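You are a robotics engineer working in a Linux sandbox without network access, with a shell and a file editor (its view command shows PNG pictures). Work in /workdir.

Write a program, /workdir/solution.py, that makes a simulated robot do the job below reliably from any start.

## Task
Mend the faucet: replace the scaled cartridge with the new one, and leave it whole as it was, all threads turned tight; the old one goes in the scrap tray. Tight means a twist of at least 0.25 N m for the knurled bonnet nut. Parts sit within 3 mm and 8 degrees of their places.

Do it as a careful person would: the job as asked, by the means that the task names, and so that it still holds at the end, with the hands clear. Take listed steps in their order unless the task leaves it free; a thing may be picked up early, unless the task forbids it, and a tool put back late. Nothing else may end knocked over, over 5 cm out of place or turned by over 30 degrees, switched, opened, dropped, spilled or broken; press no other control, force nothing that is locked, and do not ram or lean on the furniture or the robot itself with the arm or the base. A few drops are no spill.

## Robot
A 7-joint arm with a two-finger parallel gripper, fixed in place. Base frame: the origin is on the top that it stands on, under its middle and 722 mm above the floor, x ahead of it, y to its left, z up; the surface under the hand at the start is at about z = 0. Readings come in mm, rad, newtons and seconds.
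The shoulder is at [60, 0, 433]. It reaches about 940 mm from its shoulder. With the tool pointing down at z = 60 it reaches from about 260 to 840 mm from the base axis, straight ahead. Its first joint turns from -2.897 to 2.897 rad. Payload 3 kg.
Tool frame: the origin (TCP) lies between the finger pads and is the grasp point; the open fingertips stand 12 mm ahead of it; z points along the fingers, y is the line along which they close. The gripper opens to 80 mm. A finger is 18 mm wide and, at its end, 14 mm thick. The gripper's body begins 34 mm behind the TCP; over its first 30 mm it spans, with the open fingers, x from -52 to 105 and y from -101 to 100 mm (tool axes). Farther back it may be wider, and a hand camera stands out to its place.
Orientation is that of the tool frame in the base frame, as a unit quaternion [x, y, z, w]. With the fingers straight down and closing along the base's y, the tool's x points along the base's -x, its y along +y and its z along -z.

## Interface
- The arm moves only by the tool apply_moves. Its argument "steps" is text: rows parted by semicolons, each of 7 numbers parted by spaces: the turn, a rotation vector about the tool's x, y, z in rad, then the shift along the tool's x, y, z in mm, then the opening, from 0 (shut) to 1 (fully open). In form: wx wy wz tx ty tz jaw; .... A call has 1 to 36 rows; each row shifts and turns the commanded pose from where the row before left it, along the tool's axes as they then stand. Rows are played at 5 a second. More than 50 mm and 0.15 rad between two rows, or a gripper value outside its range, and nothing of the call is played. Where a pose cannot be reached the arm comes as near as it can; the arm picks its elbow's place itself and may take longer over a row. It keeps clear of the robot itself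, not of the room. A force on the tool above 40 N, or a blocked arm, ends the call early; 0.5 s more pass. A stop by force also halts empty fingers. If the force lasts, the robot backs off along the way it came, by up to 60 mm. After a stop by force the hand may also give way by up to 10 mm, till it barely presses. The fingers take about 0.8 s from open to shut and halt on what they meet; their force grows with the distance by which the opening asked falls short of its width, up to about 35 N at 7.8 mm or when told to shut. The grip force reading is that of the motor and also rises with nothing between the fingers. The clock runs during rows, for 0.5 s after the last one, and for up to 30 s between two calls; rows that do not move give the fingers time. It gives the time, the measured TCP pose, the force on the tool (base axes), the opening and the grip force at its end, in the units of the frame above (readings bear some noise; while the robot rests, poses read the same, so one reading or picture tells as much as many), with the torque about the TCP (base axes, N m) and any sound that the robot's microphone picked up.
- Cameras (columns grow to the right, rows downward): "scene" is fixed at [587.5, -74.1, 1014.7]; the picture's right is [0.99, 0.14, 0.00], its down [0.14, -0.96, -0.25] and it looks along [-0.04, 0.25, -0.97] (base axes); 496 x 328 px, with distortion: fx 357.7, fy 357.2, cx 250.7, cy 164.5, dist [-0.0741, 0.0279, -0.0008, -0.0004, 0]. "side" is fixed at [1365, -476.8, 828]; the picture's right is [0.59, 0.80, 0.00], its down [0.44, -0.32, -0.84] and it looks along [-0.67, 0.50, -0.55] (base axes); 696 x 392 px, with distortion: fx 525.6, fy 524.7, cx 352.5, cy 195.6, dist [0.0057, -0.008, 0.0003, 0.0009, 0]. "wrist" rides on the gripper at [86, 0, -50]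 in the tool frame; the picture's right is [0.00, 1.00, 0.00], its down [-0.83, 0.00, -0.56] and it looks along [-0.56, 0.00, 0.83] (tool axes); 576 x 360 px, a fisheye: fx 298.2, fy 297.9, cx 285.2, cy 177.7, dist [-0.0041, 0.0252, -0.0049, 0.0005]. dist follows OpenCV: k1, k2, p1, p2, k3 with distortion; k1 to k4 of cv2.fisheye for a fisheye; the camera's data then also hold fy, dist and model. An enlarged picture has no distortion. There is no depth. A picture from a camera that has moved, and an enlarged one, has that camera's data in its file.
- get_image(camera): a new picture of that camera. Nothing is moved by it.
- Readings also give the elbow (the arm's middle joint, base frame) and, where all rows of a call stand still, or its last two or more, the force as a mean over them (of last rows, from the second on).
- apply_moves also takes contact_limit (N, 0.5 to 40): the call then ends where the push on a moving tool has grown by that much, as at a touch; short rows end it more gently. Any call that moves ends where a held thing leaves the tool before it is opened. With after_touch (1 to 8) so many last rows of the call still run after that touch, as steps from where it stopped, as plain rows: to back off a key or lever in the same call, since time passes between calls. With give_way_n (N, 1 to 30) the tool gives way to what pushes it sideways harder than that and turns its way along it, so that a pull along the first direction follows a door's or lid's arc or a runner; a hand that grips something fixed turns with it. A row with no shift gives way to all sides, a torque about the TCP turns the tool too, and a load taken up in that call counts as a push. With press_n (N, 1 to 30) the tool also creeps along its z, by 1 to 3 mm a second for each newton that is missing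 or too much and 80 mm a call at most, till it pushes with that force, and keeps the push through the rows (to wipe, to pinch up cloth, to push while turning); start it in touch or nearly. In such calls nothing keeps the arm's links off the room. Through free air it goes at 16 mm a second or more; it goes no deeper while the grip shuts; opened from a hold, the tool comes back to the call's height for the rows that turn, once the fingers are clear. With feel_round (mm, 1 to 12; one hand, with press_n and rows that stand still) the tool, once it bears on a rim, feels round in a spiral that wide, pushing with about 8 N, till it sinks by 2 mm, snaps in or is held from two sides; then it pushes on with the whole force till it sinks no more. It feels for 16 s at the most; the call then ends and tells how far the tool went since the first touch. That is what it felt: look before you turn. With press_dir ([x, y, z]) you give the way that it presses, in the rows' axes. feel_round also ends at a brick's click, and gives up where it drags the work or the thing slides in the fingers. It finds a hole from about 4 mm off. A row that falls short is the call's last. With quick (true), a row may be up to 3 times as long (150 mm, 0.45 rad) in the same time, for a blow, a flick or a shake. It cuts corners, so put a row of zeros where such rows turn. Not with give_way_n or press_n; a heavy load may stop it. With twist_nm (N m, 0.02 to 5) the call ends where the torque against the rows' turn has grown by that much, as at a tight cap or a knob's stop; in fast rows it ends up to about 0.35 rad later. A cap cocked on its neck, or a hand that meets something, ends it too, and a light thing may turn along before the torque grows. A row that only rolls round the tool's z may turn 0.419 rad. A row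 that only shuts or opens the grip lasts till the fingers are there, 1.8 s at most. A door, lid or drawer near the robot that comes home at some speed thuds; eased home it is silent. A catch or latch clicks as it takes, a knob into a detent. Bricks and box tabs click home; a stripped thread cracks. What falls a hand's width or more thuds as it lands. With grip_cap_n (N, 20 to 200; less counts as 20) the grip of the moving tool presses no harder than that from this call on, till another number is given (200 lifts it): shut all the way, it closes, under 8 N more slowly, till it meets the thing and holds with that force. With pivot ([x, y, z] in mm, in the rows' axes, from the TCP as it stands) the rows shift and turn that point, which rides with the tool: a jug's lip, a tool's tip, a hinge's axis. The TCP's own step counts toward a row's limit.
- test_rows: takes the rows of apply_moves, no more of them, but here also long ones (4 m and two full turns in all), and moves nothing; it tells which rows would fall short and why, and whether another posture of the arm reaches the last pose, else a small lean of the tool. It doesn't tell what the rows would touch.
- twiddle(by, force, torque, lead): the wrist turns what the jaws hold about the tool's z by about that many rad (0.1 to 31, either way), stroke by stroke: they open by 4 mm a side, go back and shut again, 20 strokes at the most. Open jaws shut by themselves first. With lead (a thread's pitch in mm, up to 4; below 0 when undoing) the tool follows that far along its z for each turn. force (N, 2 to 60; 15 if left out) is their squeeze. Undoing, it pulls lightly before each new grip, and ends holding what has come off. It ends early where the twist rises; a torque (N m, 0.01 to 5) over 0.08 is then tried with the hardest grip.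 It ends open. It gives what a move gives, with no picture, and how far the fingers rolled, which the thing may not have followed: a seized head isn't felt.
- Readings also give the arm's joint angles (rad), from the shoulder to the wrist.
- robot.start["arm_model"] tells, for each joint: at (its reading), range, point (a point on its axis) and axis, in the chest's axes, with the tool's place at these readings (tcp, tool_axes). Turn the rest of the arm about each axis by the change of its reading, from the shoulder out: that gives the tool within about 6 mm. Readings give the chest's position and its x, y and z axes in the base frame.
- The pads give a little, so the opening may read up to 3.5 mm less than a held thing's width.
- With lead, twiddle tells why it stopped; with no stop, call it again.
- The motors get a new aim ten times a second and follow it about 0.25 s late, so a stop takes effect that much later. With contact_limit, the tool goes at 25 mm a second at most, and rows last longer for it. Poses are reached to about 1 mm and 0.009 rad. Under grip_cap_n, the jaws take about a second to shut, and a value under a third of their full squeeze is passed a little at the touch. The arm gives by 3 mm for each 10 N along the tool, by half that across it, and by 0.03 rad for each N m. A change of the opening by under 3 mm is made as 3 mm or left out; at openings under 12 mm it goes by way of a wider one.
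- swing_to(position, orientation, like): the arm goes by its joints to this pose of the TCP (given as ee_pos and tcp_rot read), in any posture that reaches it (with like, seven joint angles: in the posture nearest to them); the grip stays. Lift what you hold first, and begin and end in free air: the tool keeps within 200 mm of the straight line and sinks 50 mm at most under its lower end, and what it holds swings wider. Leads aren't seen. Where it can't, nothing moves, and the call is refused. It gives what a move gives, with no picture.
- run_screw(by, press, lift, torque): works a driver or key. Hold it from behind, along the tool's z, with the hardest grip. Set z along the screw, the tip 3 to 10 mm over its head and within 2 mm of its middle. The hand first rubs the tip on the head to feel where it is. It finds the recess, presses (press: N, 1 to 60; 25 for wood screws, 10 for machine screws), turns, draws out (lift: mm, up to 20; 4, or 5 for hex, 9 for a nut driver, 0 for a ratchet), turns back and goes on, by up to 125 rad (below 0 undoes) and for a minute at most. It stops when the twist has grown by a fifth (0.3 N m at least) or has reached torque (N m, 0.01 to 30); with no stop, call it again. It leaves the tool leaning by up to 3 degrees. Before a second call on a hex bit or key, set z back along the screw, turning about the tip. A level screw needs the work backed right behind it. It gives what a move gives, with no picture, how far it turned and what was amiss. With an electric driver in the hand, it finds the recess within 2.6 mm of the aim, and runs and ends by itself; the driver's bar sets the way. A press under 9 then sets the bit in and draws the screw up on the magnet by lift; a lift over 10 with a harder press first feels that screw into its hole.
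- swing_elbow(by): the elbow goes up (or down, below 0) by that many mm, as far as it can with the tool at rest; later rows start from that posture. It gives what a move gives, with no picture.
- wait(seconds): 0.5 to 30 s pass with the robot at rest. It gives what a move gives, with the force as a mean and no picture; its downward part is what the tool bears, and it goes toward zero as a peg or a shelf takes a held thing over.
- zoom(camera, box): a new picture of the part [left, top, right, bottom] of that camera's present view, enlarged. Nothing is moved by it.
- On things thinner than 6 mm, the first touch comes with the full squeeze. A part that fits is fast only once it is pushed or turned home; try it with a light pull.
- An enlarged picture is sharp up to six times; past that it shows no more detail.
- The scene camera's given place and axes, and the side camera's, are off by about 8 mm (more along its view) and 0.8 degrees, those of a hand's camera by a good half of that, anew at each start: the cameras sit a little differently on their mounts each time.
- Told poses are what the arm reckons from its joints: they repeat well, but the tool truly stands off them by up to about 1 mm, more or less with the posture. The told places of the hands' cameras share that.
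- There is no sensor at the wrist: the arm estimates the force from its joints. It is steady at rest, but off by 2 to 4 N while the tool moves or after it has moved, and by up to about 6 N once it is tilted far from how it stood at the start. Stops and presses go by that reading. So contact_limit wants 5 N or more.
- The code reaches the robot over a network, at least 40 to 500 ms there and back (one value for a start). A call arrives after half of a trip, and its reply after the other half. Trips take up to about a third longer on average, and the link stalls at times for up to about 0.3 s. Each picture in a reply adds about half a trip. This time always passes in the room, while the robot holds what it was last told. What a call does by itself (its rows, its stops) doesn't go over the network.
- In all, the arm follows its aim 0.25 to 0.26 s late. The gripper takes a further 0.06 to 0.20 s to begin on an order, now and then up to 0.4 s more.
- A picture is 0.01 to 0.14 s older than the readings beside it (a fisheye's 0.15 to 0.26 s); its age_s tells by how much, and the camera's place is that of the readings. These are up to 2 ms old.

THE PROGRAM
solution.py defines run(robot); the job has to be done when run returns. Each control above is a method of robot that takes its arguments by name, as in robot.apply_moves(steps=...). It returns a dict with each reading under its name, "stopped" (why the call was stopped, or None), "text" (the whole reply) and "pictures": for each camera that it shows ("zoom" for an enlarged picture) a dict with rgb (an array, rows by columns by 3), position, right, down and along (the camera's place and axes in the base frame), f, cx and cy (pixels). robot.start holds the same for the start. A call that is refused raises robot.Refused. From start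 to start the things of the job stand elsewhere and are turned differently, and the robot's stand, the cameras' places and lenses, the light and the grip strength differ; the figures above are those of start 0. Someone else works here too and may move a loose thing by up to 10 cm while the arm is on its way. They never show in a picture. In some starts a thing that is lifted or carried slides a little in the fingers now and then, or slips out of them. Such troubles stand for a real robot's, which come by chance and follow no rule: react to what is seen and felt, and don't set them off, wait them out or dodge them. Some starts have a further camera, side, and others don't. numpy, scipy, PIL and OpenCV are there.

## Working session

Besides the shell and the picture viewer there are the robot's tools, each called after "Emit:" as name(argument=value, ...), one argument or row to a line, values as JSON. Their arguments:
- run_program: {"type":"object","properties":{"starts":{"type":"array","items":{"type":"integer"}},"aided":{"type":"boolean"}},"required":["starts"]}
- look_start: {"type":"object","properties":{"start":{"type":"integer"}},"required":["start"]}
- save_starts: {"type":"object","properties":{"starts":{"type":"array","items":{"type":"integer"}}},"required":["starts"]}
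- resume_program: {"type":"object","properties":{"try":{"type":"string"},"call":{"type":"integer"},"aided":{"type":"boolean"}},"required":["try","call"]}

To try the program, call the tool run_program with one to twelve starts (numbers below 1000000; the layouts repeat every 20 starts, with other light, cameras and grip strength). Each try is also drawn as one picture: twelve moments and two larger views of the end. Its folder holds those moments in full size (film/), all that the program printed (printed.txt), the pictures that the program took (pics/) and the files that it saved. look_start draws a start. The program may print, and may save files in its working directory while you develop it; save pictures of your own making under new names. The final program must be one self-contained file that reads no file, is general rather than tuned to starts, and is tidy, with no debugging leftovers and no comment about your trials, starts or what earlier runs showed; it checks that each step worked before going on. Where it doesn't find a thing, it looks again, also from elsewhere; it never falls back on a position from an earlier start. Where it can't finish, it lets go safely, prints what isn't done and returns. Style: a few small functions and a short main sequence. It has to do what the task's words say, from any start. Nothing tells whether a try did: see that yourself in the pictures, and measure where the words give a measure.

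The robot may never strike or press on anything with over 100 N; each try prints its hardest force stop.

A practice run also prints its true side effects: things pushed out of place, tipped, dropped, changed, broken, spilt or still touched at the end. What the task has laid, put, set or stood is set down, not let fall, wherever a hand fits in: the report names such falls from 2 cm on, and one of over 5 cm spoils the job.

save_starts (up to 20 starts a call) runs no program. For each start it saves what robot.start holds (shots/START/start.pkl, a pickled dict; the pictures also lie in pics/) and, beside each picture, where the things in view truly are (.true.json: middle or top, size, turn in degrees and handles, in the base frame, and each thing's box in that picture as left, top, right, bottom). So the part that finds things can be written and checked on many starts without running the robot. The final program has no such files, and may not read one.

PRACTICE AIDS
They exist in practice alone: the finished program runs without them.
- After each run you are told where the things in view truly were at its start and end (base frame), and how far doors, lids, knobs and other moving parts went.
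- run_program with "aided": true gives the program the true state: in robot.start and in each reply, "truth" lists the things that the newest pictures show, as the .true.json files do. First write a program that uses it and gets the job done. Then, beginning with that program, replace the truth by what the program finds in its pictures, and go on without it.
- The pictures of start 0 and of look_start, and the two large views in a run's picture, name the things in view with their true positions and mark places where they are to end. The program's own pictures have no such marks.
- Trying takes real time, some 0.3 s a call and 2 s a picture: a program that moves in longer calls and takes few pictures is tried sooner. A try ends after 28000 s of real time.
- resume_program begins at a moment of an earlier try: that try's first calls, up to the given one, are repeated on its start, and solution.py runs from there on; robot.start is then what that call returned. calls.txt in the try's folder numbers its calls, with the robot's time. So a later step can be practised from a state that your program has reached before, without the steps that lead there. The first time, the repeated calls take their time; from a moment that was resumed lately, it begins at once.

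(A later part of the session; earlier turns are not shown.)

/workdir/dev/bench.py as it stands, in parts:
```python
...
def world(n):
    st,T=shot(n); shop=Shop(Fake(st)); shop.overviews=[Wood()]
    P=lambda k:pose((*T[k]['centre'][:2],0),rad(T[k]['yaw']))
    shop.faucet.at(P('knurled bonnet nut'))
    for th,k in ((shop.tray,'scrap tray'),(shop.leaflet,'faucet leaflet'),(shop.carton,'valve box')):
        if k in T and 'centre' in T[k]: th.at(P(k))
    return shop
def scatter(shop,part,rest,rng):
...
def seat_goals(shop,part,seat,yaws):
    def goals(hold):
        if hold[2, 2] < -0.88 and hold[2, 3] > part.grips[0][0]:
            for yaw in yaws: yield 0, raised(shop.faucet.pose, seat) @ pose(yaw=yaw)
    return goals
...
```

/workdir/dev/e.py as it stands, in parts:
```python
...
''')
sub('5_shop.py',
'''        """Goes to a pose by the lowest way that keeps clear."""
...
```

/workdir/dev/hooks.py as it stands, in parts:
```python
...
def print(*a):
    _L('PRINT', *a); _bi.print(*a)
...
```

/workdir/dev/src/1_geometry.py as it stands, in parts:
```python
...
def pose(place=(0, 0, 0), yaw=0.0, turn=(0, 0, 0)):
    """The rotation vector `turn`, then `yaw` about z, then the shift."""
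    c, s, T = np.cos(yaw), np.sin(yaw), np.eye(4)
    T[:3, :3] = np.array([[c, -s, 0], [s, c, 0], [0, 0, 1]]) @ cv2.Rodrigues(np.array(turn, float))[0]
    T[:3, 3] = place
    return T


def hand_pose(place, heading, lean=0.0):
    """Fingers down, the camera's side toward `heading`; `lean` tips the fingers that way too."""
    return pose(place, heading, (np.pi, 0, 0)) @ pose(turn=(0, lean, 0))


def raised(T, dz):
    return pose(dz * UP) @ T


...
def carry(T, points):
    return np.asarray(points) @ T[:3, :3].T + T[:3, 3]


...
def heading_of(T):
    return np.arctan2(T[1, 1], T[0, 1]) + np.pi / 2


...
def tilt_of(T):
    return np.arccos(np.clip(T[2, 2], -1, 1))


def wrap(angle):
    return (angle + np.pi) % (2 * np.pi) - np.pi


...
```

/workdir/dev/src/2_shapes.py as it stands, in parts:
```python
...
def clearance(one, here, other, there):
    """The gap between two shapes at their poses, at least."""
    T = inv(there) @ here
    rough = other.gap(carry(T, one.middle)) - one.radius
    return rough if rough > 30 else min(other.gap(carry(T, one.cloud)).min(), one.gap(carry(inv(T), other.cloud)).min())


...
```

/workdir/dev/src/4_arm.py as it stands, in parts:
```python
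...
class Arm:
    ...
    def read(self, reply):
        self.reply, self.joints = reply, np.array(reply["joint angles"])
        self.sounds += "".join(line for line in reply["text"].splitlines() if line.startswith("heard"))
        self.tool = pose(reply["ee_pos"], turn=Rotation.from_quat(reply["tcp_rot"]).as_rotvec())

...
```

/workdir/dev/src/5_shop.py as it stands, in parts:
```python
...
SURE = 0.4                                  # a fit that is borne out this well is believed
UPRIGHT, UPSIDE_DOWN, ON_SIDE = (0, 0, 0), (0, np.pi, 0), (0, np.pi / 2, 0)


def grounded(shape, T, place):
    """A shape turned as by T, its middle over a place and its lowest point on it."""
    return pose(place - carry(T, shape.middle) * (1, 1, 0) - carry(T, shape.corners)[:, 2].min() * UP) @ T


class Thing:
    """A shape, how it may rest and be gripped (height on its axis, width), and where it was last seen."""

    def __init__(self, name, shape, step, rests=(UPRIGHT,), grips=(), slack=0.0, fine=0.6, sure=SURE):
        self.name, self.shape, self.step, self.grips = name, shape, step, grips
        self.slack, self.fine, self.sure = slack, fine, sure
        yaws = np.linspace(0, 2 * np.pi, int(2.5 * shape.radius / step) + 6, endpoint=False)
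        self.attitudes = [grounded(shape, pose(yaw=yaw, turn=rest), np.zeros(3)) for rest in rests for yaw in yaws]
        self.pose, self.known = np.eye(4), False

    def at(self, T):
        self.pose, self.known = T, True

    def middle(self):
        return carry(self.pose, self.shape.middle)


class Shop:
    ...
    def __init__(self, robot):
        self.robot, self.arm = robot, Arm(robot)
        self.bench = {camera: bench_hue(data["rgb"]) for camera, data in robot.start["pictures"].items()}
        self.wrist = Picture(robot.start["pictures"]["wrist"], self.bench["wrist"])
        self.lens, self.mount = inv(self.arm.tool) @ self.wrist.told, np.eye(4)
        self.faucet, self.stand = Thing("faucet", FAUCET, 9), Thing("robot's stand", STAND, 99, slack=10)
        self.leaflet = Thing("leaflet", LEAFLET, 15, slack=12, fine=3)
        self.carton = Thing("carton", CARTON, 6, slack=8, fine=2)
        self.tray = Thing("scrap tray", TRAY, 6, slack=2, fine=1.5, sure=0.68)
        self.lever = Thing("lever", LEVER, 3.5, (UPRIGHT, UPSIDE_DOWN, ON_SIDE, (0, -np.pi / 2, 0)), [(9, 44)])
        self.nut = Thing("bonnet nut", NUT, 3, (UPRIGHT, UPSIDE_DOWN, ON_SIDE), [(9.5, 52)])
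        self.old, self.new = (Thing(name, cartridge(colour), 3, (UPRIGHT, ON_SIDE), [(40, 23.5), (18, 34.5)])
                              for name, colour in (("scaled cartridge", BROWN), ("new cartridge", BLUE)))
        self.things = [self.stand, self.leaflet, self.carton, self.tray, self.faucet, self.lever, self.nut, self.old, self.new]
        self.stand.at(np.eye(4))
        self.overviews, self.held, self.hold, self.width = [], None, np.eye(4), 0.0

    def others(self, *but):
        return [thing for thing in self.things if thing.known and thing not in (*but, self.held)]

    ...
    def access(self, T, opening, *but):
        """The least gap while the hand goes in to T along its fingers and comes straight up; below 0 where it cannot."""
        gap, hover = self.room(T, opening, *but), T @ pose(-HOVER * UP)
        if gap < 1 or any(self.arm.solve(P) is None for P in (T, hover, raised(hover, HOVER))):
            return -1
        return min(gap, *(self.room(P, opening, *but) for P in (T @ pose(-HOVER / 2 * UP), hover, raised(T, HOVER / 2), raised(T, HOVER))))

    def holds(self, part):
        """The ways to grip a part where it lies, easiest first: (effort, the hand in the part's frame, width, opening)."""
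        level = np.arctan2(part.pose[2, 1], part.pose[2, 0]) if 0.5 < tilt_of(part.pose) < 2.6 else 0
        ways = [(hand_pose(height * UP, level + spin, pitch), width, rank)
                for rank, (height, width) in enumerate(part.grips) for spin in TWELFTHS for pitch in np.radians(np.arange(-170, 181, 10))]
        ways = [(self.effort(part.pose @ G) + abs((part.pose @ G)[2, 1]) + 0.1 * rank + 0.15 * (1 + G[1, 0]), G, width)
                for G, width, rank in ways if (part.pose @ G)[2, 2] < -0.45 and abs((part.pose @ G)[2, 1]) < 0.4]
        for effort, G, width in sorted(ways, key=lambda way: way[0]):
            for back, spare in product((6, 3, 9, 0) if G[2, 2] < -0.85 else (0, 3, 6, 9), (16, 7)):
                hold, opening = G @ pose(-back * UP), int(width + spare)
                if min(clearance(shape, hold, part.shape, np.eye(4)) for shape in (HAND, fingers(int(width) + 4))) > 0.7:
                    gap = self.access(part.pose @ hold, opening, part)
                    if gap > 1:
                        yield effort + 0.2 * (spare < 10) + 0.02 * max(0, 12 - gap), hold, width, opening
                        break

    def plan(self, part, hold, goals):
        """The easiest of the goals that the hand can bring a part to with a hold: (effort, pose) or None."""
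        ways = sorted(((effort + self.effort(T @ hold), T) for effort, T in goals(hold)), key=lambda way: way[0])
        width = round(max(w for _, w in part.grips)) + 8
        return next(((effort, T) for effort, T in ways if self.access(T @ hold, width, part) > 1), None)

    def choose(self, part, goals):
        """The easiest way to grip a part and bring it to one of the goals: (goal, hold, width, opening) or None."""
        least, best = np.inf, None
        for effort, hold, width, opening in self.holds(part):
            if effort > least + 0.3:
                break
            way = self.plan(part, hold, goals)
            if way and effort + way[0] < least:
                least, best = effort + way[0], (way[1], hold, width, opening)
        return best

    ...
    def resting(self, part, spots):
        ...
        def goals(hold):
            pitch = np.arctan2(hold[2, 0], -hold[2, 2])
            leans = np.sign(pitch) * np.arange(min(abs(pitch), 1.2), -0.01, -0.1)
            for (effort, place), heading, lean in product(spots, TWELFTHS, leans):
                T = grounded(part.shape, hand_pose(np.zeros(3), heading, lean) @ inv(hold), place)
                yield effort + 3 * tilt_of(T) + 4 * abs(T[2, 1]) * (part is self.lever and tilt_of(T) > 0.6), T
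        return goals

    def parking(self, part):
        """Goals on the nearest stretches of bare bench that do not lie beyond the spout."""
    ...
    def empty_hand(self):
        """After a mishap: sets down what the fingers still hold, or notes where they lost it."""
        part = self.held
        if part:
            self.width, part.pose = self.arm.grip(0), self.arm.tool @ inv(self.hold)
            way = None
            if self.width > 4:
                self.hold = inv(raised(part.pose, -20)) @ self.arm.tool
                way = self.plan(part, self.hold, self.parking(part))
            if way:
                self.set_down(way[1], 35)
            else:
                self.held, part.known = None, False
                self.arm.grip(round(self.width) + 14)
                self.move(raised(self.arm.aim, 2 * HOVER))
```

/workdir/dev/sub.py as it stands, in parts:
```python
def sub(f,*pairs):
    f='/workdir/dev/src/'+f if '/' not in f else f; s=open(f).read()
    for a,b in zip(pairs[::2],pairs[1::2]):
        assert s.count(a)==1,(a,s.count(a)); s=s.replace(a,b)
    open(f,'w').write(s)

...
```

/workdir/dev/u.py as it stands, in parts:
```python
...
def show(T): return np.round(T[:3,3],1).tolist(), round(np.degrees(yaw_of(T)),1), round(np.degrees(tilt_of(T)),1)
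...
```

```bash
cd /workdir; cat dev/src/6_job.py; cat dev/hooks.py dev/drops.py dev/bench.py
```

```text
# ---------------------------------------------------------------- the job

THREAD, LEAD = 5.0, 1.5                                     # the nut's travel, in all and for each turn
NUT_GRIP, STROKE = 17.0, 4 * np.pi / 3                      # the hand's height on the nut, and its turn between grips
TIGHT = 0.65                                                # N m; well over what is asked for, as the arm feels it roughly


def glimpses(shop):
    """Pictures that may show the faucet, each with the stretch of bench to search: (picture, centre, radius)."""
    for camera, data in sorted(shop.robot.start["pictures"].items()):
        yield Picture(data, shop.bench[camera]), shop.arm.shoulder, 850
    for swing in (0, 0.7, -0.7, -1.4, 1.4):
        place = shop.arm.shoulder * (1, 1, 0) + carry(pose(yaw=swing), (520, 0, 0))
        picture = shop.look(place, 560, lean=0.2)
        if picture:
            yield picture, place, 350
        yield Picture(shop.robot.get_image(camera="scene")["pictures"]["scene"], shop.bench["scene"]), shop.arm.shoulder, 850


def find_faucet(shop, whole):
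    for picture, centre, radius in glimpses(shop):
        T, quality = shop.spot(whole, [picture], centre, radius)
        closer = quality > 0.7 * SURE and shop.look(carry(T, WHOLE.middle), 450, [0], 190, 0.15)
        if closer:
            whole.pose, quality = shop.spot(whole, [closer], carry(T, WHOLE.middle), 80)
            if quality > 0.8 * SURE:
                return closer
    raise Trouble("the faucet is nowhere to be seen")


def calibrate(shop, whole, pictures):
    """How the faucet stands and how the hand's camera truly sits, from several pictures of the faucet."""
    fits = []
    for picture in pictures:
        starts = search(WHOLE, [grounded(WHOLE, whole.pose, 0 * UP)], grid(whole.middle(), 30, 2), picture, 2)
        T, quality = shop.refine(whole, starts, [picture], (10, 10, 10, 0.02, 0.02, 0.03), 4)
        fits += [(picture, T)] * int(quality > 0.8 * SURE)
    if len(fits) < 4:
        raise Mishap("the faucet does not show clearly")
    level, x = pose(whole.pose[:3, 3] * (1, 1, 0), yaw_of(whole.pose)), np.zeros(12)
    spread = np.array([20, 20, 1, 0.002, 0.002, 0.1, 4, 4, 8, 0.008, 0.008, 0.008])

    def sighting(picture, T):
        seen, pixels, normals, _ = picture.outline(WHOLE, T, picture.screens)
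        scale = picture.scale(T[:3, 3])
        miss, clear = picture.nearest_edges(pixels, normals, 2 * scale)
        return picture, WHOLE.points[seen], pixels + miss[:, None] * normals, normals / scale, clear * 6 / len(seen) ** 0.5

    def misses(x, sightings):
        rows = [x / spread]
        for picture, points, edges, normals, weights in sightings:
            miss = ((picture.project(carry(nudged(level, x[:6]), points), nudged(picture.told, x[6:])) - edges) * normals).sum(1)
            rows.append(weights * miss / (1 + (miss / 0.7) ** 2) ** 0.25)
        return np.concatenate(rows)

    for _ in range(4):
        x = least_squares(misses, x, x_scale=spread, args=([sighting(*entry) for entry in fits],)).x
        fits = [(picture, picture.pose @ inv(nudged(picture.told, x[6:])) @ nudged(level, x[:6])) for picture, _ in fits]
    return nudged(level, x[:6]), nudged(np.eye(4), x[6:])


def find_surroundings(shop):
    """Finds the things round the faucet from high above it, and from beside it if one that is needed is missing."""
    centre = shop.faucet.pose[:3, 3]
    for place in [centre, *grid(centre, 250, 250)[[0, 1, 3, 4]]]:
        pictures = list(filter(None, (shop.look(place, 580, [winding], lean=0.3) for winding in (2.1, 0, -2.1))))
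        shop.overviews += pictures
        for thing in (shop.leaflet, shop.carton, shop.tray, shop.new):
            if not thing.known:
                thing.pose, quality = shop.spot(thing, pictures, place, 500)
                thing.known = quality > 0.8 * SURE
        if shop.tray.known and shop.new.known:
            return
    raise Trouble("the scrap tray or the new cartridge is nowhere to be seen")


def survey(shop):
    if not shop.faucet.known:
        whole = Thing("faucet", WHOLE, 9)
        pictures = [find_faucet(shop, whole)]
        for far, winding, lean in ((290, -1.5, 0.3), (270, -2.3, -0.1), (270, 0, 0.4), (320, 1.2, -0.1), (270, 2.3, 0.15)):
            pictures.append(shop.look(whole.middle() + 55 * UP, far, [winding], 125, lean))
        T, shop.mount = calibrate(shop, whole, filter(None, pictures))
        for thing, height in ((shop.faucet, 0), (shop.old, CARTRIDGE_SEAT), (shop.nut, NUT_SEAT), (shop.lever, LEVER_SEAT)):
            thing.at(raised(T, height))
    find_surroundings(shop)


def offset(shop, part):
    """How far a part is from the faucet's axis, and how high."""
    x, y, z = carry(inv(shop.faucet.pose), part.pose[:3, 3])
    return np.hypot(x, y), z


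def strokes(shop, angle, pace, **options):
    """Turns the nut by an angle (above 0 does it up) again and again, leaning a little the way it goes.
    After each stroke it yields, with the nut still in the grip, why the stroke was stopped."""
    arm, shop.held = shop.arm, None
    grips = [raised(shop.faucet.pose, NUT_SEAT + NUT_GRIP) @ hand_pose(0 * UP, yaw_of(inv(shop.faucet.pose) @ shop.nut.pose) + spin)
             for spin in TWELFTHS]
    start = min(grips, key=lambda T: abs(arm.winding(T) + angle / 2))
    way = [start @ pose((np.sign(angle) + LEAD * turn / 2 / np.pi) * UP, turn) for turn in np.linspace(0, angle, 12 * pace + 1)]
    for _ in range(14):
        arm.grip(64)
        shop.follow(arm.way(start, 10), still=1)
        arm.settle()
        shop.width = arm.grip(0)
        yield shop.follow([start, *way[1:]], **options)
    raise Mishap("the bonnet nut turns and turns")


def comes_free(shop):
    """Whether the gripped part follows a light pull."""
    height = shop.arm.tool[2, 3]
    shop.move(raised(shop.arm.aim, 5), 1.3, still=2)
    return shop.arm.tool[2, 3] > height + 3


def unscrew(shop):
    """Turns the gripped nut back till a light pull lifts it."""
    if not comes_free(shop):
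        for stopped in strokes(shop, -STROKE, 1):
            if stopped:
                raise Mishap("the bonnet nut does not turn")
            shop.hold = hand_pose((shop.arm.tool[2, 3] - shop.faucet.pose[2, 3] - NUT_SEAT - THREAD) * UP, 0)
            if comes_free(shop):
                break
    shop.held = shop.nut


def pick(shop, part, goals):
    """Takes a part up, first standing it upright where no grip leads to a goal; returns the goal."""
    for _ in range(4):
        shop.locate(part)
        direct = shop.choose(part, goals)
        way = direct or shop.choose(part, shop.parking(part))
        if not way:
            raise Mishap(f"the hand cannot get at the {part.name}")
        goal = way[0]
        shop.take(part, *way[1:])
        away, height = offset(shop, part)
        if part is shop.nut and away < 5 and height < NUT_SEAT + THREAD + 2:
            unscrew(shop)
            goal = shop.plan(part, shop.hold, goals if direct else shop.parking(part))[1]
        shop.lift()
        if direct:
            return goal
        shop.set_down(goal)
        part.known = False
    raise Mishap(f"the {part.name} does not stay upright")


def take_off(shop, part):
    """Takes a part off the faucet and sets it aside."""
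    if not part.known:
        shop.locate(part)
    if clearance(part.shape, raised(part.pose, 20), FAUCET, shop.faucet.pose) < 15 or offset(shop, part)[1] > 45:
        shop.set_down(pick(shop, part, shop.parking(part)))


def in_tray(shop):
    """Looks whether the scaled cartridge is down in the tray."""
    old, tray = shop.old, shop.tray
    pictures = shop.locate(old)
    tray.pose, quality = shop.refine(tray, [tray.pose], pictures, (3, 3, 1, 0.005, 0.005, 0.05))
    return quality > SURE and (np.abs(carry(inv(tray.pose), old.middle())) < (48, 33, 26)).all()


def scrap_old(shop):
    shop.locate(shop.tray)
    try:
        goal = pick(shop, shop.old, shop.resting(shop.old, [(0, carry(shop.tray.pose, 4 * UP))]))
    except Mishap:
        if shop.held or not in_tray(shop):
            raise
        return
    shop.travel(raised(goal @ shop.hold, HOVER))
    shop.confirm(shop.tray)
    shop.set_down(goal)
    if not in_tray(shop):
        raise Mishap("the scaled cartridge is not in the tray")


def line_up(shop, seat, height):
    """Brings the held part over its seat (in the faucet's frame) as one picture of the two shows them."""
    part, arm = shop.held, shop.arm
    shop.travel(raised(shop.faucet.pose @ seat, height) @ shop.hold)
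    arm.settle()
    expected = arm.tool @ inv(shop.hold)
    picture = shop.snap(expected[:3, 3] - 10 * UP, 65)
    held, quality = shop.refine(part, [raised(expected, -slide) for slide in (0, 4, 8)], [picture], (1, 1, 4, 0.02, 0.02, 0.1), 3)
    if quality > SURE:
        shop.hold = inv(held) @ arm.tool
    faucet, quality = shop.refine(shop.faucet, [shop.faucet.pose], [picture], (0.5, 0.5, 0.1, 0.001, 0.001, 0.002), 2)
    goal = (faucet if quality > 0.5 * SURE else shop.faucet.pose) @ seat @ shop.hold
    shop.move(raised(goal, height), still=1)
    arm.settle()
    return goal


def put_on(shop, part, seat, yaws, height):
    """Takes a part up and lowers it, from a height, till it rests at a seat on the faucet."""
    def goals(hold):
        if hold[2, 2] < -0.88 and hold[2, 3] > part.grips[0][0]:
            for yaw in yaws:
                yield 0, raised(shop.faucet.pose, seat) @ pose(yaw=yaw)

    seat = inv(shop.faucet.pose) @ pick(shop, part, goals)
    for _ in range(3):
        goal = line_up(shop, seat, height)
        shop.move(raised(goal, -5), 2.5, contact_limit=10)
        if shop.arm.tool[2, 3] > goal[2, 3] + 3:
            shop.follow([shop.arm.aim], still=4, press_n=10, feel_round=3, press_dir=(-shop.arm.tool[2, :3]).tolist())
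            shop.arm.aim = shop.arm.tool
            shop.move(raised(shop.arm.aim, goal[2, 3] - shop.arm.aim[2, 3] - 4), 2, contact_limit=6)
        if shop.arm.tool[2, 3] < goal[2, 3] + 3:
            return
    raise Mishap(f"the {part.name} does not go on")


def check_seated(shop, part, seat, play, yaw=np.pi):
    """Looks whether a part sits straight on the faucet, within `play` of a height and `yaw` of the spout."""
    pictures = shop.locate(part)
    away, height = offset(shop, part)
    if away > 2 or abs(height - seat) > play or tilt_of(part.pose) > 0.07 or abs(yaw_of(inv(shop.faucet.pose) @ part.pose)) > yaw:
        raise Mishap(f"the {part.name} does not sit right")
    return pictures


def fit_new(shop):
    put_on(shop, shop.new, CARTRIDGE_SEAT, [0], 35)
    shop.let_go()
    check_seated(shop, shop.new, CARTRIDGE_SEAT, 1.8, 0.08)


def stands_twist(shop):
    """Turns the gripped nut on by small steps; whether it stands a steady twist, or forces the fingers apart."""
    arm, firm = shop.arm, 0
    for _ in range(8):
        shop.follow([arm.aim, arm.aim @ pose(yaw=0.06)], still=3)
        firm += arm.reply["torque"][2] > TIGHT or arm.reply["width"] > shop.width + 0.7
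        if firm == 2:
            return True
    return False


def screw_on(shop):
    nut, arm = shop.nut, shop.arm
    put_on(shop, nut, NUT_SEAT + THREAD, TWELFTHS, 49)
    shop.let_go()
    check_seated(shop, nut, NUT_SEAT + THREAD, 2)
    shop.travel(raised(nut.pose, HOVER) @ hand_pose(0 * UP, heading_of(arm.aim) - yaw_of(nut.pose)))
    for stopped in strokes(shop, STROKE, 3, twist_nm=0.35):
        if stopped and stands_twist(shop):
            break
    arm.grip(64)
    shop.move(raised(arm.aim, HOVER), 10)
    nut.at(raised(shop.faucet.pose, NUT_SEAT) @ pose(yaw=heading_of(arm.aim) - yaw_of(shop.faucet.pose)))
    pictures = check_seated(shop, nut, NUT_SEAT, 1.8)
    shop.new.pose, _ = shop.refine(shop.new, [shop.new.pose], pictures, (0.5, 0.5, 0.5, 0.003, 0.003, 0.1), 2)


def press_on(shop):
    arm, shop.arm.sounds = shop.arm, ""
    put_on(shop, shop.lever, LEVER_SEAT + 1, [yaw_of(inv(shop.faucet.pose) @ shop.new.pose) / 2], 26)
    rest = arm.tool
    for depth in (10, 12, 14, 16, 18, 21):
        if "snap" in arm.sounds or shop.move(raised(rest, -depth), 1.5, still=2):
            break
    shop.move(raised(arm.tool, -0.5), 2)
    shop.let_go()
    check_seated(shop, shop.lever, LEVER_SEAT, 2.5, 0.11)
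    if "snap" not in arm.sounds:
        raise Mishap("the lever did not snap home")


def persist(shop, step, *details, goes=6):
    """Does a step, and does it again after a mishap."""
    for left in reversed(range(goes)):
        try:
            shop.empty_hand()
            return step(shop, *details)
        except Mishap as mishap:
            print(f"Mishap: {mishap}.")
            if not left:
                raise


def withdraw(shop):
    """Sets down anything still held and raises the hand clear."""
    try:
        persist(shop, Shop.empty_hand, goes=3)
    except Mishap:
        shop.arm.follow(between(shop.arm.aim, raised(shop.arm.aim, -shop.arm.aim[2, 3]), 2), contact_limit=6)
        shop.let_go()
    shop.move(raised(shop.arm.aim, max(0, 260 - shop.arm.aim[2, 3])))


def run(robot):
    shop = Shop(robot)
    steps = [("find the faucet, the tray and the new cartridge", survey),
             ("take the lever off", take_off, shop.lever),
             ("take the bonnet nut off", take_off, shop.nut),
             ("put the scaled cartridge in the tray", scrap_old),
             ("fit the new cartridge", fit_new),
             ("screw the bonnet nut tight", screw_on),
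             ("press the lever on", press_on)]
    try:
        while steps:
            persist(shop, *steps[0][1:])
            steps.pop(0)
        print("The faucet is mended.")
    except (Trouble, robot.Refused) as trouble:
        print(f"Stopped, as {trouble}. Not done: {'; '.join(step[0] for step in steps)}.")
    withdraw(shop)


# ======== dev hooks ========
import time as _time, traceback as _tb, builtins as _bi
_log = open('log.txt', 'a'); _S = {}
def _L(*a):
    s = _S.get('shop'); _log.write(('%6.1f ' % s.arm.reply['clock'] if s else '') + 'c%d ' % _S.get('n', 0) + ' '.join(str(x) for x in a) + '\n'); _log.flush()
def _sh(T): return '%s y%.1f t%.1f' % (np.round(T[:3, 3], 1).tolist(), np.degrees(yaw_of(T)), np.degrees(tilt_of(T)))
def _hd(T): return '%s h%.0f l%.0f' % (np.round(T[:3, 3], 1).tolist(), np.degrees(wrap(heading_of(T))), np.degrees(np.arctan2(T[2, 0], -T[2, 2])))
def _wrapm(cls, name, fmt):
    f = getattr(cls, name) if cls else globals()[name]
    def g(*a, **k):
        t = _time.process_time(); r = f(*a, **k); m = fmt(r, *a, **k)
        if m: _L(name, m, '(%.1fs)' % (_time.process_time() - t))
        return r
    setattr(cls, name, g) if cls else globals().__setitem__(name, g)
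_wrapm(Shop, 'refine', lambda r, s, th, st, p, *a, **k: '%s n%d p%d %s q%.2f' % (th.name, len(st), len(p), _sh(r[0]), r[1]))
_wrapm(Shop, 'spot', lambda r, s, th, *a, **k: th.name)
_wrapm(Shop, 'take', lambda r, s, th, *a, **k: '%s w%.1f hold %s hand %s' % (th.name, s.width, _hd(s.hold), _hd(s.arm.tool)))
_wrapm(Shop, 'choose', lambda r, s, th, *a, **k: '%s %s' % (th.name, r and 'hold %s hand %s goal %s by %s' % (_hd(r[1]), _hd(th.pose @ r[1]), _sh(r[0]), _hd(r[0] @ r[1]))))
_wrapm(Shop, 'travel', lambda r, s, g: '%s q%s' % (_hd(g), np.round(s.arm.joints, 1).tolist()))
_wrapm(None, 'calibrate', lambda r, s, *a: 'mount %s %s F %s' % (np.round(r[1][:3, 3], 2), np.round(np.degrees(rotvec(r[1])), 2), _sh(r[0])))
_wrapm(None, 'line_up', lambda r, s, *a: 'hold %s goal %s' % (_hd(s.hold), _hd(r)))
_wrapm(None, 'comes_free', lambda r, s, *a, **k: '%s %s w%.1f F%s T%s' % (r, _hd(s.arm.tool), s.arm.reply['width'], s.arm.reply['ft_force'], s.arm.reply['torque']))
_wrapm(None, 'check_seated', lambda r, s, p, *a: '%s %s' % (p.name, [round(float(v), 2) for v in offset(s, p)]))
_init = Shop.__init__
def _ini(self, robot):
    _init(self, robot); _S['shop'] = self
Shop.__init__ = _ini
_fol = Arm.follow
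def _follow(self, way, still=0, **o):
    r = _fol(self, way, still, **o); h = [l for l in self.reply['text'].split('\n') if l.startswith('heard')]
    if r or h or o or still==3 or _S.get('verbose'): _L('  >', o, _hd(self.tool), 'w%.1f' % self.reply['width'], 'F', self.reply['ft_force'], 'T', self.reply['torque'], (r or '')[:110], h)
    return r
Arm.follow = _follow
class _R:
    def __init__(s, r): s.r = r; s.start = r.start; s.Refused = r.Refused
    def __getattr__(s, n):
        f = getattr(s.r, n)
        def g(**k):
            _S['n'] = _S.get('n', 0) + 1; r = f(**k)
            if n == 'twiddle' or (n == 'swing_to' and r['stopped']): _L(n, repr(r.get('fingers rolled')), r['ee_pos'], 'w', r['width'], 'elbow', r['elbow'], np.round(r['joint angles'], 1).tolist(), r['stopped'], [l for l in r['text'].split('\n') if l.startswith(('heard', 'fingers', 'strokes'))])
            if r.get('truth'): _L('    truth', '; '.join('%s %s y%s t%s' % (t['name'][-8:], t.get('centre', t.get('top')), t.get('yaw'), t.get('tilt')) for t in r['truth'] if 'leaf' not in t['name']))
            return r
        return g
def print(*a):
    _L('PRINT', *a); _bi.print(*a)
_run = run
def run(robot):
    t = _time.time()
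    try: _run(_R(robot))
    except Exception: _L(_tb.format_exc()); _bi.print(_tb.format_exc()[-700:])
    _L('end real %.0fs cpu %.0fs' % (_time.time() - t, _time.process_time()))


# ======== drop tests ========
_trav = Shop.travel
def _travel(self, goal):
    if 'rng' not in _S:
        _S['rng'] = np.random.default_rng(int(self.robot.start['pictures']['scene']['rgb'].sum())); _S['left'] = 3; _S['did'] = set()
    rng = _S['rng']
    key = self.held and (self.held.name, self.arm.aim[2, 3] > 90)
    if self.held and _S['left'] and key not in _S['did'] and norm((goal - self.arm.aim)[:2, 3]) > 60:
        _S['did'].add(key)
        if rng.random() < 0.45:
            _S['left'] -= 1; _S['drop'] = rng.uniform(0.1, 0.9)
    try: return _trav(self, goal)
    finally: _S.pop('drop', None)
Shop.travel = _travel
_get = _R.__getattr__
def _getattr(s, n):
    g = _get(s, n)
    if n != 'apply_moves' or 'drop' not in _S: return g
    def h(steps, **k):
        rows = steps.split(';'); i = int(_S.pop('drop') * len(rows))
        rows = rows[:i] + [' '.join(r.split()[:6] + ['1']) for r in rows[i:i + 3]]
        r = g(steps=';'.join(rows), **k); r['stopped'] = 'the held thing left the tool'
        _L('DROP', _S['shop'].held.name, r['ee_pos']); return r
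    return h
_R.__getattr__ = _getattr
exec(open('/workdir/dev/u.py').read())
from multiprocessing import Pool
class Fake:
    class Refused(Exception): pass
    def __init__(s,st): s.start=st
class Wood:
    colours=np.zeros((9,9),int)
    def project(s,p): return np.ones((len(p),2))*4
    def shows(s,p): return np.ones(len(p),bool)
def world(n):
    st,T=shot(n); shop=Shop(Fake(st)); shop.overviews=[Wood()]
    P=lambda k:pose((*T[k]['centre'][:2],0),rad(T[k]['yaw']))
    shop.faucet.at(P('knurled bonnet nut'))
    for th,k in ((shop.tray,'scrap tray'),(shop.leaflet,'faucet leaflet'),(shop.carton,'valve box')):
        if k in T and 'centre' in T[k]: th.at(P(k))
    return shop
def scatter(shop,part,rest,rng):
    F=shop.faucet.pose
    while True:
        r,a=rng.uniform(45,220),rng.uniform(0,2*np.pi); loc=np.array([r*np.cos(a),r*np.sin(a),0]); z=13*(LEDGES[0].gap(loc+5*UP)<0)
        R={'up':pose(),'down':pose(turn=(np.pi+(0.08 if part is shop.lever else 0),0,0)),
           'side':pose(turn=(0,np.pi/2*rng.choice([-1,1]),0))@pose(yaw=0 if part is shop.lever else rng.uniform(0,7))}[rest]
        if part is shop.lever and rest=='side': R=pose(turn=(0.14,0,0))@R
        T=grounded(part.shape,pose(yaw=rng.uniform(0,7))@R,carry(F,loc)+z*UP)
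        if all(clearance(part.shape,raised(T,1.6),o.shape,o.pose)>0 for o in shop.others(part)): return T,r
def seat_goals(shop,part,seat,yaws):
    def goals(hold):
        if hold[2, 2] < -0.88 and hold[2, 3] > part.grips[0][0]:
            for yaw in yaws: yield 0, raised(shop.faucet.pose, seat) @ pose(yaw=yaw)
    return goals
def case(a):
    n,name,rest,seed=a; shop=world(n); part=getattr(shop,name); rng=np.random.default_rng(seed); F=shop.faucet.pose
    if name!='new': shop.new.at(raised(F,CARTRIDGE_SEAT))
    if name=='lever': shop.nut.at(raised(F,NUT_SEAT))
    T,r=scatter(shop,part,rest,rng); part.at(T); t=time.process_time()
    goals=seat_goals(shop,part,*{'lever':(112,[0]),'nut':(88,TWELFTHS),'new':(65.7,[0])}[name]); tilts=[]
    for k in range(4):
        if shop.choose(part,goals): return a,r,'ok',tilts,time.process_time()-t
        w=shop.choose(part,shop.parking(part))
        if not w: return a,r,'nogrip',tilts,time.process_time()-t
        G=w[0]; tl=np.degrees(tilt_of(G)); tilts.append(int(tl))
        to=0 if tl<{'lever':42,'nut':62,'new':33}[name] else 90 if tl<112 or name=='new' else 180
        ax=np.cross(UP,G[:3,2]); ax/=norm(ax)+1e-9
        part.at(grounded(part.shape,pose(turn=ax*rad(to-tl))@G,carry(G,part.shape.middle)*(1,1,0)))
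    return a,r,'loop',tilts,time.process_time()-t
if __name__=='__main__':
    N=int(sys.argv[1]); kinds=[k.split('-') for k in sys.argv[2:]] or [(n,r) for n in ('lever','nut','new') for r in ('up','side','down') if (n,r)!=('new','down')]
    R=Pool(os.cpu_count()).map(case,[(i%20,n,r,i) for n,r in kinds for i in range(N)],1)
    for n,r in kinds:
        x=[e for e in R if e[0][1:3]==(n,r)]
        print(n,r,'ok',sum(e[2]=='ok' for e in x),'/',len(x),'regrips %.1f'%np.mean([len(e[3]) for e in x if e[2]=='ok']),'cpu max %.0f'%max(e[4] for e in x),'first tilt',sorted(e[3][0] for e in x if e[3])[::6],
              [(e[0][3],int(e[1]),e[2][0],*e[3]) for e in x if e[2]!='ok'][:9])
```

```bash
cd /workdir; cat dev/u.py; cat dev/slips.py; cat dev/lg.sh; python3 dev/slips.py 2>&1 | tail -30; ls runs | tail -40 | tr '\n' ' '
```

```text
import json,glob,sys,pickle,time,os
for _f in sorted(glob.glob('/workdir/dev/src/*.py')): exec(compile(open(_f).read(),_f,'exec'))
rad=np.radians
def raw(f):
    c=json.load(open(f[:-4]+'.json')); c['rgb']=cv2.imread(f)[...,::-1].copy(); return c
def load(f,mount=np.eye(4),bench=None):
    c=raw(f); return Picture(c,bench_hue(c['rgb']) if bench is None else bench,mount)
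def overlay(p,items,screens=(),k=1):
    im=cv2.resize(p.data['rgb'][...,::-1],None,fx=k,fy=k)
    for n,(sh,T) in enumerate(items):
        px=p.outline(sh,T,screens)[1]
        for u in px: cv2.circle(im,tuple(np.round(((u+.5)*k-.5)*8).astype(int)),8,[(0,255,0),(255,0,255),(255,255,0)][n%3],-1,cv2.LINE_AA,3)
    return im
def sheet(ims,cols,w=None,out='/workdir/dev/m.png'):
    if w:
        h=max(int(w*i.shape[0]/i.shape[1]) for i in ims); o=[]
        for i in ims:
            j=cv2.resize(i,(w,int(w*i.shape[0]/i.shape[1])),interpolation=cv2.INTER_AREA); c=np.zeros((h,w,3),np.uint8); c[:len(j)]=j; o.append(c)
        ims=o
    ims=list(ims)
    while len(ims)%cols: ims.append(ims[0]*0)
    cv2.imwrite(out,np.vstack([np.hstack(ims[i:i+cols]) for i in range(0,len(ims),cols)]))
def show(T): return np.round(T[:3,3],1).tolist(), round(np.degrees(yaw_of(T)),1), round(np.degrees(tilt_of(T)),1)
def shot(s):
    st=pickle.load(open(f'/workdir/shots/{s}/start.pkl','rb')); T={}
    for f in glob.glob(f'/workdir/shots/{s}/pics/*.true.json'):
        for t in json.load(open(f))['things']: T[t['name']]=t
    return st,T
import re
def mount_of(run):
    l=[x for x in open(f'/workdir/runs/{run}/log.txt') if 'calibrate mount' in x][-1]
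    a,b=[np.array(x.split(),float) for x in re.findall(r'\[([-0-9. e]+)\]',l)[:2]]
    m=re.search(r'F \[([-0-9., ]+)\] y([-0-9.]+)',l)
    return pose(a,turn=rad(b)), pose(np.array(m[1].split(','),float),rad(float(m[2])))
def pics(run,kind='zoom'):
    M,F=mount_of(run); bench=bench_hue(cv2.imread(f'/workdir/runs/{run}/pics/000_wrist.png')[...,::-1])
    return {int(f.split('/')[-1].split('_')[0]):(lambda f=f: load(f,M,bench)) for f in sorted(glob.glob(f'/workdir/runs/{run}/pics/*_{kind}.png'))},F
import glob,re,sys
for f in sorted(sum([glob.glob(f'/workdir/runs/{r}_*/log.txt') for r in sys.argv[1:]],[])):
    L=open(f).read().split('\n')
    for i,l in enumerate(L):
        if 'slipped in' in l and 'Stopped' not in l and not any('DROP' in x for x in L[i-3:i]):
            name=re.search('the (.*) slipped',l)[1]
            tk=[x for x in L[:i] if ' take '+name in x and 'None' not in x][-1]
            st=[x for x in L[i-3:i] if 'left the tool' in x] or [L[i-1]]
            fnd=[x for x in L[i:] if 'refine '+name in x and ' p2 ' in x][:2]
            g=lambda x,k=0: re.findall(r'\[[-0-9., ]+\]',x)[k]
            print(f[14:26],name[:6],'take',tk.split()[0],g(tk,1),'slip',l.split()[0],g(st[-1]),(re.search('row (\d+)',st[-1]) or [0,'?'])[1],'->',' '.join(fnd[-1].split()[-7:-1]) if fnd else None)
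#!/bin/bash
# lg.sh run from to : log between sim times
awk -v a=$2 -v b=$3 '$1+0>=a && $1+0<=b' /workdir/runs/$1/log.txt | sed -e 's/stopped in row/STOP/; s/the force on the tool changed by as much as was asked.*\[/touch [/; s/; the commanded pose.*\[/ [/; s/ ([0-9.]*s)$//; s/, .press_dir.: \[[^]]*\]//' | cut -c1-${4:-200}
/workdir/dev/slips.py:11: SyntaxWarning: invalid escape sequence '\d'
  print(f[14:26],name[:6],'take',tk.split()[0],g(tk,1),'slip',l.split()[0],g(st[-1]),(re.search('row (\d+)',st[-1]) or [0,'?'])[1],'->',' '.join(fnd[-1].split()[-7:-1]) if fnd else None)
019_start45 019_start46 020_start0 021_start0 022_start47 022_start48 022_start49 022_start50 022_start51 022_start52 022_start53 022_start54 022_start55 022_start56 022_start57 022_start58 023_start54 024_start53 025_start53 025_start55 025_start56 025_start58 025_start59 025_start60 025_start61 025_start62 025_start63 025_start64 025_start65 025_start66 026_start55 027_start55 028_start55 029_start55 030_start55 031_start55 032_start55 033_start55 034_start55 035_start55 
```

View /workdir/start0/pics/000_side.png

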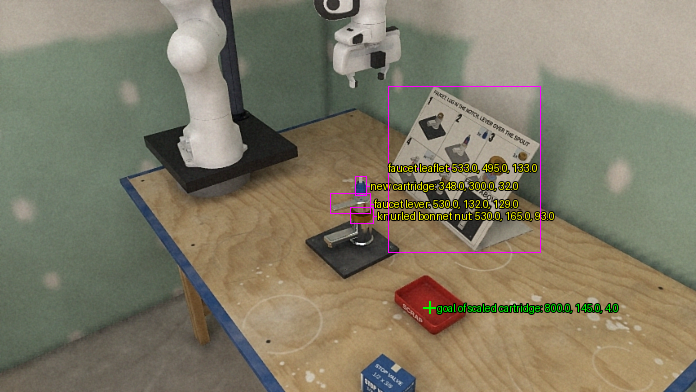

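```bash
cd /workdir; python3 -W ignore dev/slips.py 015 016 017 018 019 022 025 2>&1 | cut -c1-170; ls runs | cut -c1-3 | sort | uniq -c | awk '$1>3' | tr '\n' ' '
```

```text
019_start42/ scaled take 227.7 [257.4, 492.1, 111.8] slip 232.2 [324.5, 550.2, 118.2] 7 -> [314.2, 534.1, 14.2] y39.4 t0.6 q0.74
019_start42/ scaled take 262.1 [314.8, 535.7, 64.0] slip 266.7 [412.4, 626.4, 97.4] 8 -> [388.9, 606.2, 0.2] y80.1 t0.3 q0.77
019_start42/ lever take 518.0 [406.8, 312.3, 14.4] slip 521.9 [360.0, 368.2, 79.2] 4 -> [387.1, 337.3, -1.4] y35.3 t1.1 q0.68
022_start47/ bonnet take 351.2 [179.1, 363.7, 16.4] slip 355.7 [207.5, 374.4, 105.6] 4 -> [187.2, 366.4, -0.1] y-28.8 t0.3 q0.88
022_start54/ new ca take 257.0 [494.4, 352.6, 48.1] slip 260.9 [499.1, 340.4, 98.7] 5 -> [488.8, 353.0, 13.9] y4.5 t58.8 q0.80
022_start56/ lever take 87.9 [308.1, 498.1, 125.5] slip 92.7 [211.2, 507.8, 126.9] 7 -> [263.9, 431.7, 43.2] y37.8 t179.0 q0.78
022_start56/ bonnet take 355.9 [96.0, 498.2, 15.9] slip 360.3 [168.2, 497.5, 104.8] 5 -> [140.1, 501.0, -0.1] y-64.5 t0.3 q0.88
025_start56/ lever take 91.3 [308.1, 498.3, 126.1] slip 99.7 [26.0, 527.3, 43.4] 16 -> [93.3, 521.3, -0.7] y-104.5 t0.6 q0.71
025_start56/ bonnet take 138.7 [307.3, 498.2, 98.8] slip 242.4 [232.5, 489.5, 148.2] 6 -> [206.3, 507.4, 33.4] y72.3 t179.6 q0.80
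025_start58/ scaled take 360.8 [435.9, 234.6, 45.4] slip 363.9 [436.2, 234.2, 63.2] 12 -> [476.8, 445.4, -0.5] y-92.2 t0.3 q0.80
025_start58/ bonnet take 548.6 [387.3, 385.4, 15.9] slip 556.3 [542.6, 257.6, 167.8] 12 -> [516.9, 283.8, 14.4] y-63.6 t0.4 q0.89
025_start60/ lever take 87.3 [529.8, 163.9, 126.3] slip 94.9 [508.9, -4.0, 75.1] 12 -> [488.8, 7.3, 22.3] y-62.2 t90.0 q0.32
025_start64/ lever take 82.4 [328.2, 420.6, 126.2] slip 88.5 [392.9, 341.2, 105.6] 7 -> [317.1, 250.2, -0.4] y91.1 t0.7 q0.72
025_start65/ bonnet take 465.8 [488.2, 43.4, 32.2] slip 470.7 [489.4, 41.4, 57.6] 17 -> [475.7, 47.5, 25.0] y36.6 t90.0 q0.79
     12 014       6 019      12 022      12 025 
```

```bash
cd /workdir; cat dev/sub.py; cp -r dev/src dev/src_035; cat > /tmp/e1.py <<'EOF'
exec(open('/workdir/dev/sub.py').read())
sub('5_shop.py',
'''UPRIGHT, UPSIDE_DOWN, ON_SIDE = (0, 0, 0), (0, np.pi, 0), (0, np.pi / 2, 0)
''','''UPRIGHT, UPSIDE_DOWN, ON_SIDE = (0, 0, 0), (0, np.pi, 0), (0, np.pi / 2, 0)

# Where a part may be gripped, best first: a place in it, its width there, and how the fingers close on it.
ROUND, ENDWISE, CROSSWISE = None, (np.pi / 2, 0, 0), (0, 0, np.pi / 2)
LEVER_GRIPS = [((0, 0, 9), 44, ROUND), ((0, 0, 5), 44, ROUND), ((0, 0, 14), 28, ENDWISE),
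               ((0, -45, 25), 17, CROSSWISE), ((0, -45, 25), 9, ENDWISE)]
NUT_GRIPS = [((0, 0, 9.5), 52, ROUND)] + [((17 * np.cos(a), 17 * np.sin(a), 9.5), 19, ENDWISE) for a in TWELFTHS[::3]]
CARTRIDGE_GRIPS = [((0, 0, 40), 23.5, ROUND), ((0, 0, 18), 34.5, ROUND), ((0, 0, 43), 23.5, ROUND),
                   ((0, 0, 9), 34.5, ROUND), ((0, 0, 32), 63, ENDWISE)]
''',
'''be gripped (height on its axis, width), and where''','''be gripped, and where''',
'''(0, -np.pi / 2, 0)), [(9, 44)])''','''(0, -np.pi / 2, 0)), LEVER_GRIPS)''',
'''ON_SIDE), [(9.5, 52)])''','''ON_SIDE), NUT_GRIPS)''',
'''[(40, 23.5), (18, 34.5)])''','''CARTRIDGE_GRIPS)''',
'''LEAFLET, 15, slack=12''','''LEAFLET, 15, slack=6''',
'''        ways = [(hand_pose(height * UP, level + spin, pitch), width, rank)
                for rank, (height, width) in enumerate(part.grips) for spin in TWELFTHS for pitch in np.radians(np.arange(-170, 181, 10))]
''','''        ways = [(pose(place, turn=across or UPRIGHT) @ hand_pose(0 * UP, spin, pitch), width, rank)
                for rank, (place, width, across) in enumerate(part.grips)
                for spin in ((0, np.pi) if across else level + TWELFTHS) for pitch in np.radians(np.arange(-170, 181, 10))]
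''',
'''    def plan(self, part, hold, goals):''','''    def plan(self, part, hold, width, goals):''',
'''        width = round(max(w for _, w in part.grips)) + 8
        return next(((effort, T) for effort, T in ways if self.access(T @ hold, width, part) > 1), None)
''','''        return next(((effort, T) for effort, T in ways if self.access(T @ hold, round(width) + 14, part) > 1), None)
''',
'''way = self.plan(part, hold, goals)''','''way = self.plan(part, hold, width, goals)''',
'''way = self.plan(part, self.hold, self.parking(part))''','''way = self.plan(part, self.hold, self.width, self.parking(part))''',
'''            pitch = np.arctan2(hold[2, 0], -hold[2, 2])
            leans = np.sign(pitch) * np.arange(min(abs(pitch), 1.2), -0.01, -0.1)
            for (effort, place), heading, lean in product(spots, TWELFTHS, leans):
                T = grounded(part.shape, hand_pose(np.zeros(3), heading, lean) @ inv(hold), place)
                yield effort + 3 * tilt_of(T) + 4 * abs(T[2, 1]) * (part is self.lever and tilt_of(T) > 0.6), T
''','''            leans = wrap(np.arctan2(hold[2, 0], -hold[2, 2]) + np.radians(np.arange(0, 360, 5)))
            for lean in leans[np.abs(leans) < 1.2]:
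                T = grounded(part.shape, hand_pose(0 * UP, 0, lean) @ inv(hold), 0 * UP)
                askew = 3 * tilt_of(T) + 4 * abs(T[2, 1]) * (part is self.lever and tilt_of(T) > 0.6)
                if carry(T @ hold, HAND.corners)[:, 2].min() > 1:
                    yield from ((effort + askew, pose(place, heading) @ T) for effort, place in spots for heading in TWELFTHS)
''')
sub('6_job.py','''goal = shop.plan(part, shop.hold, goals if direct''','''goal = shop.plan(part, shop.hold, shop.width, goals if direct''',
'''        if hold[2, 2] < -0.88 and hold[2, 3] > part.grips[0][0]:''','''        if hold[2, 2] < -0.88 and hold[2, 3] > part.grips[0][0][2] and norm(hold[:2, 3]) < 6:''')
EOF
python3 /tmp/e1.py; sed -i 's/hold\[2, 3\] > part.grips\[0\]\[0\]:/hold[2, 3] > part.grips[0][0][2] and norm(hold[:2, 3]) < 6:/' dev/bench.py; export OMP_NUM_THREADS=1; time timeout 570 python3 dev/bench.py 20 lever-up lever-side lever-down new-side nut-side
```

```text
def sub(f,*pairs):
    f='/workdir/dev/src/'+f if '/' not in f else f; s=open(f).read()
    for a,b in zip(pairs[::2],pairs[1::2]):
        assert s.count(a)==1,(a,s.count(a)); s=s.replace(a,b)
    open(f,'w').write(s)

def cut(f,a,b,new):
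    f='/workdir/dev/src/'+f; s=open(f).read(); i=s.index(a); j=s.index(b,i) if b else len(s); open(f,'w').write(s[:i]+new+s[j:])
lever up ok 17 / 20 regrips 0.1 cpu max 8 first tilt [0] [(6, 139, 'n'), (8, 90, 'n'), (18, 114, 'n')]
lever side ok 14 / 20 regrips 1.2 cpu max 16 first tilt [24, 35, 44, 90] [(1, 116, 'l', 45, 45, 45, 45), (2, 150, 'l', 54, 44, 44, 44), (6, 139, 'l', 44, 44, 44, 44), (8, 76, 'n'), (16, 144, 'l', 44, 44, 44, 44), (18, 214, 'l', 65, 45, 45, 45)]
lever down ok 20 / 20 regrips 2.2 cpu max 42 first tilt [74, 84, 90, 114] []
new side ok 20 / 20 regrips 1.3 cpu max 11 first tilt [0, 4, 30, 90] []
nut side ok 20 / 20 regrips 1.1 cpu max 12 first tilt [4, 14, 24, 90] []
real	7m56.888s
user	15m35.704s
sys	0m2.838s
```

```bash
cd /workdir; export OMP_NUM_THREADS=1; cat > /tmp/b1.py <<'EOF'
src=open('/workdir/dev/bench.py').read().split("if __name__")[0]; exec(src)
hd=lambda T:'%s h%.0f l%.0f r%.0f'%(np.round(T[:3,3]).tolist(),np.degrees(wrap(heading_of(T))),np.degrees(np.arctan2(T[2,0],-T[2,2])),np.degrees(np.arcsin(T[2,1])))
def setup(n,name,rest,seed):
    shop=world(n); part=getattr(shop,name); rng=np.random.default_rng(seed); F=shop.faucet.pose
    if name!='new': shop.new.at(raised(F,CARTRIDGE_SEAT))
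    if name=='lever': shop.nut.at(raised(F,NUT_SEAT))
    T,r=scatter(shop,part,rest,rng); part.at(T)
    return shop,part,seat_goals(shop,part,*{'lever':(112,[0]),'nut':(88,TWELFTHS),'new':(65.7,[0])}[name])
if __name__=='__main__':
  for n,rest in ((6,'up'),(8,'up'),(18,'up'),(8,'side'),(1,'side'),(2,'side')):
    shop,part,goals=setup(n,'lever',rest,n)
    print(n,rest,'local',show(inv(shop.faucet.pose)@part.pose),'world',show(part.pose),{o.name[:6]:round(clearance(part.shape,part.pose,o.shape,o.pose)) for o in shop.others(part)})
    if rest=='side':
        H=list(shop.holds(part)); print(len(H),[(hd(h[1]),h[2]) for h in H if h[2]==44][:40])
EOF
timeout 500 python3 /tmp/b1.py | cut -c1-1500
```

```text
6 up local ([-77.0, 116.0, 0.0], np.float64(105.2), np.float64(0.0)) world ([192.6, 448.6, 0.0], np.float64(150.2), np.float64(0.0)) {"robot'": 171, 'leafle': 37, 'faucet': 40, 'bonnet': 91, 'new ca': 90}
8 up local ([35.9, 82.5, 0.0], np.float64(-102.2), np.float64(0.0)) world ([534.1, 52.5, 0.0], np.float64(77.8), np.float64(0.0)) {"robot'": 297, 'leafle': 4, 'scrap ': 85, 'faucet': 7, 'bonnet': 55, 'new ca': 51}
18 up local ([-23.4, -112.5, 13.0], np.float64(-146.8), np.float64(0.0)) world ([593.4, 347.5, 13.0], np.float64(33.2), np.float64(0.0)) {"robot'": 356, 'leafle': 168, 'faucet': 0, 'bonnet': 46, 'new ca': 44}
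8 side local ([-42.0, 39.6, 34.8], np.float64(-30.3), np.float64(90.0)) world ([612.0, 95.4, 34.8], np.float64(149.7), np.float64(90.0)) {"robot'": 393, 'leafle': 42, 'scrap ': 181, 'faucet': 0, 'bonnet': 28, 'new ca': 37}
0 []
1 side local ([-128.0, -46.4, 21.8], np.float64(-155.8), np.float64(90.0)) world ([281.4, 402.0, 21.8], np.float64(-65.8), np.float64(90.0)) {"robot'": 142, 'leafle': 51, 'faucet': 11, 'bonnet': 79, 'new ca': 88}
13 [('[0.0, 0.0, 5.0] h8 l-90 r0', 44), ('[0.0, 0.0, 5.0] h8 l-100 r0', 44), ('[0.0, 0.0, 5.0] h8 l-80 r0', 44), ('[0.0, 0.0, 5.0] h8 l-110 r0', 44), ('[0.0, 0.0, 5.0] h8 l-70 r0', 44), ('[3.0, 0.0, 4.0] h8 l-120 r0', 44), ('[0.0, 0.0, 5.0] h-172 l100 r0', 44), ('[0.0, 0.0, 5.0] h-172 l110 r0', 44), ('[3.0, 0.0, 4.0] h-172 l120 r0', 44)]
2 side local ([-37.4, -158.8, 21.8], np.float64(38.4), np.float64(90.0)) world ([343.8, 352.2, 21.8], np.float64(83.4), np.float64(90.0)) {"robot'": 112, 'leafle': 233, 'faucet': 13, 'bonnet': 35, 'new ca': 41}
22 [('[0.0, 0.0, 5.0] h172 l-90 r0', 44), ('[0.0, 0.0, 5.0] h172 l-100 r0', 44), ('[0.0, 0.0, 5.0] h172 l-80 r0', 44), ('[-6.0, 1.0, 3.0] h172 l-110 r0', 44), ('[0.0, 0.0, 5.0] h-8 l90 r0', 44), ('[0.0, 0.0, 5.0] h-8 l80 r0', 44), ('[0.0, 0.0, 5.0] h-8 l100 r0', 44)]
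```

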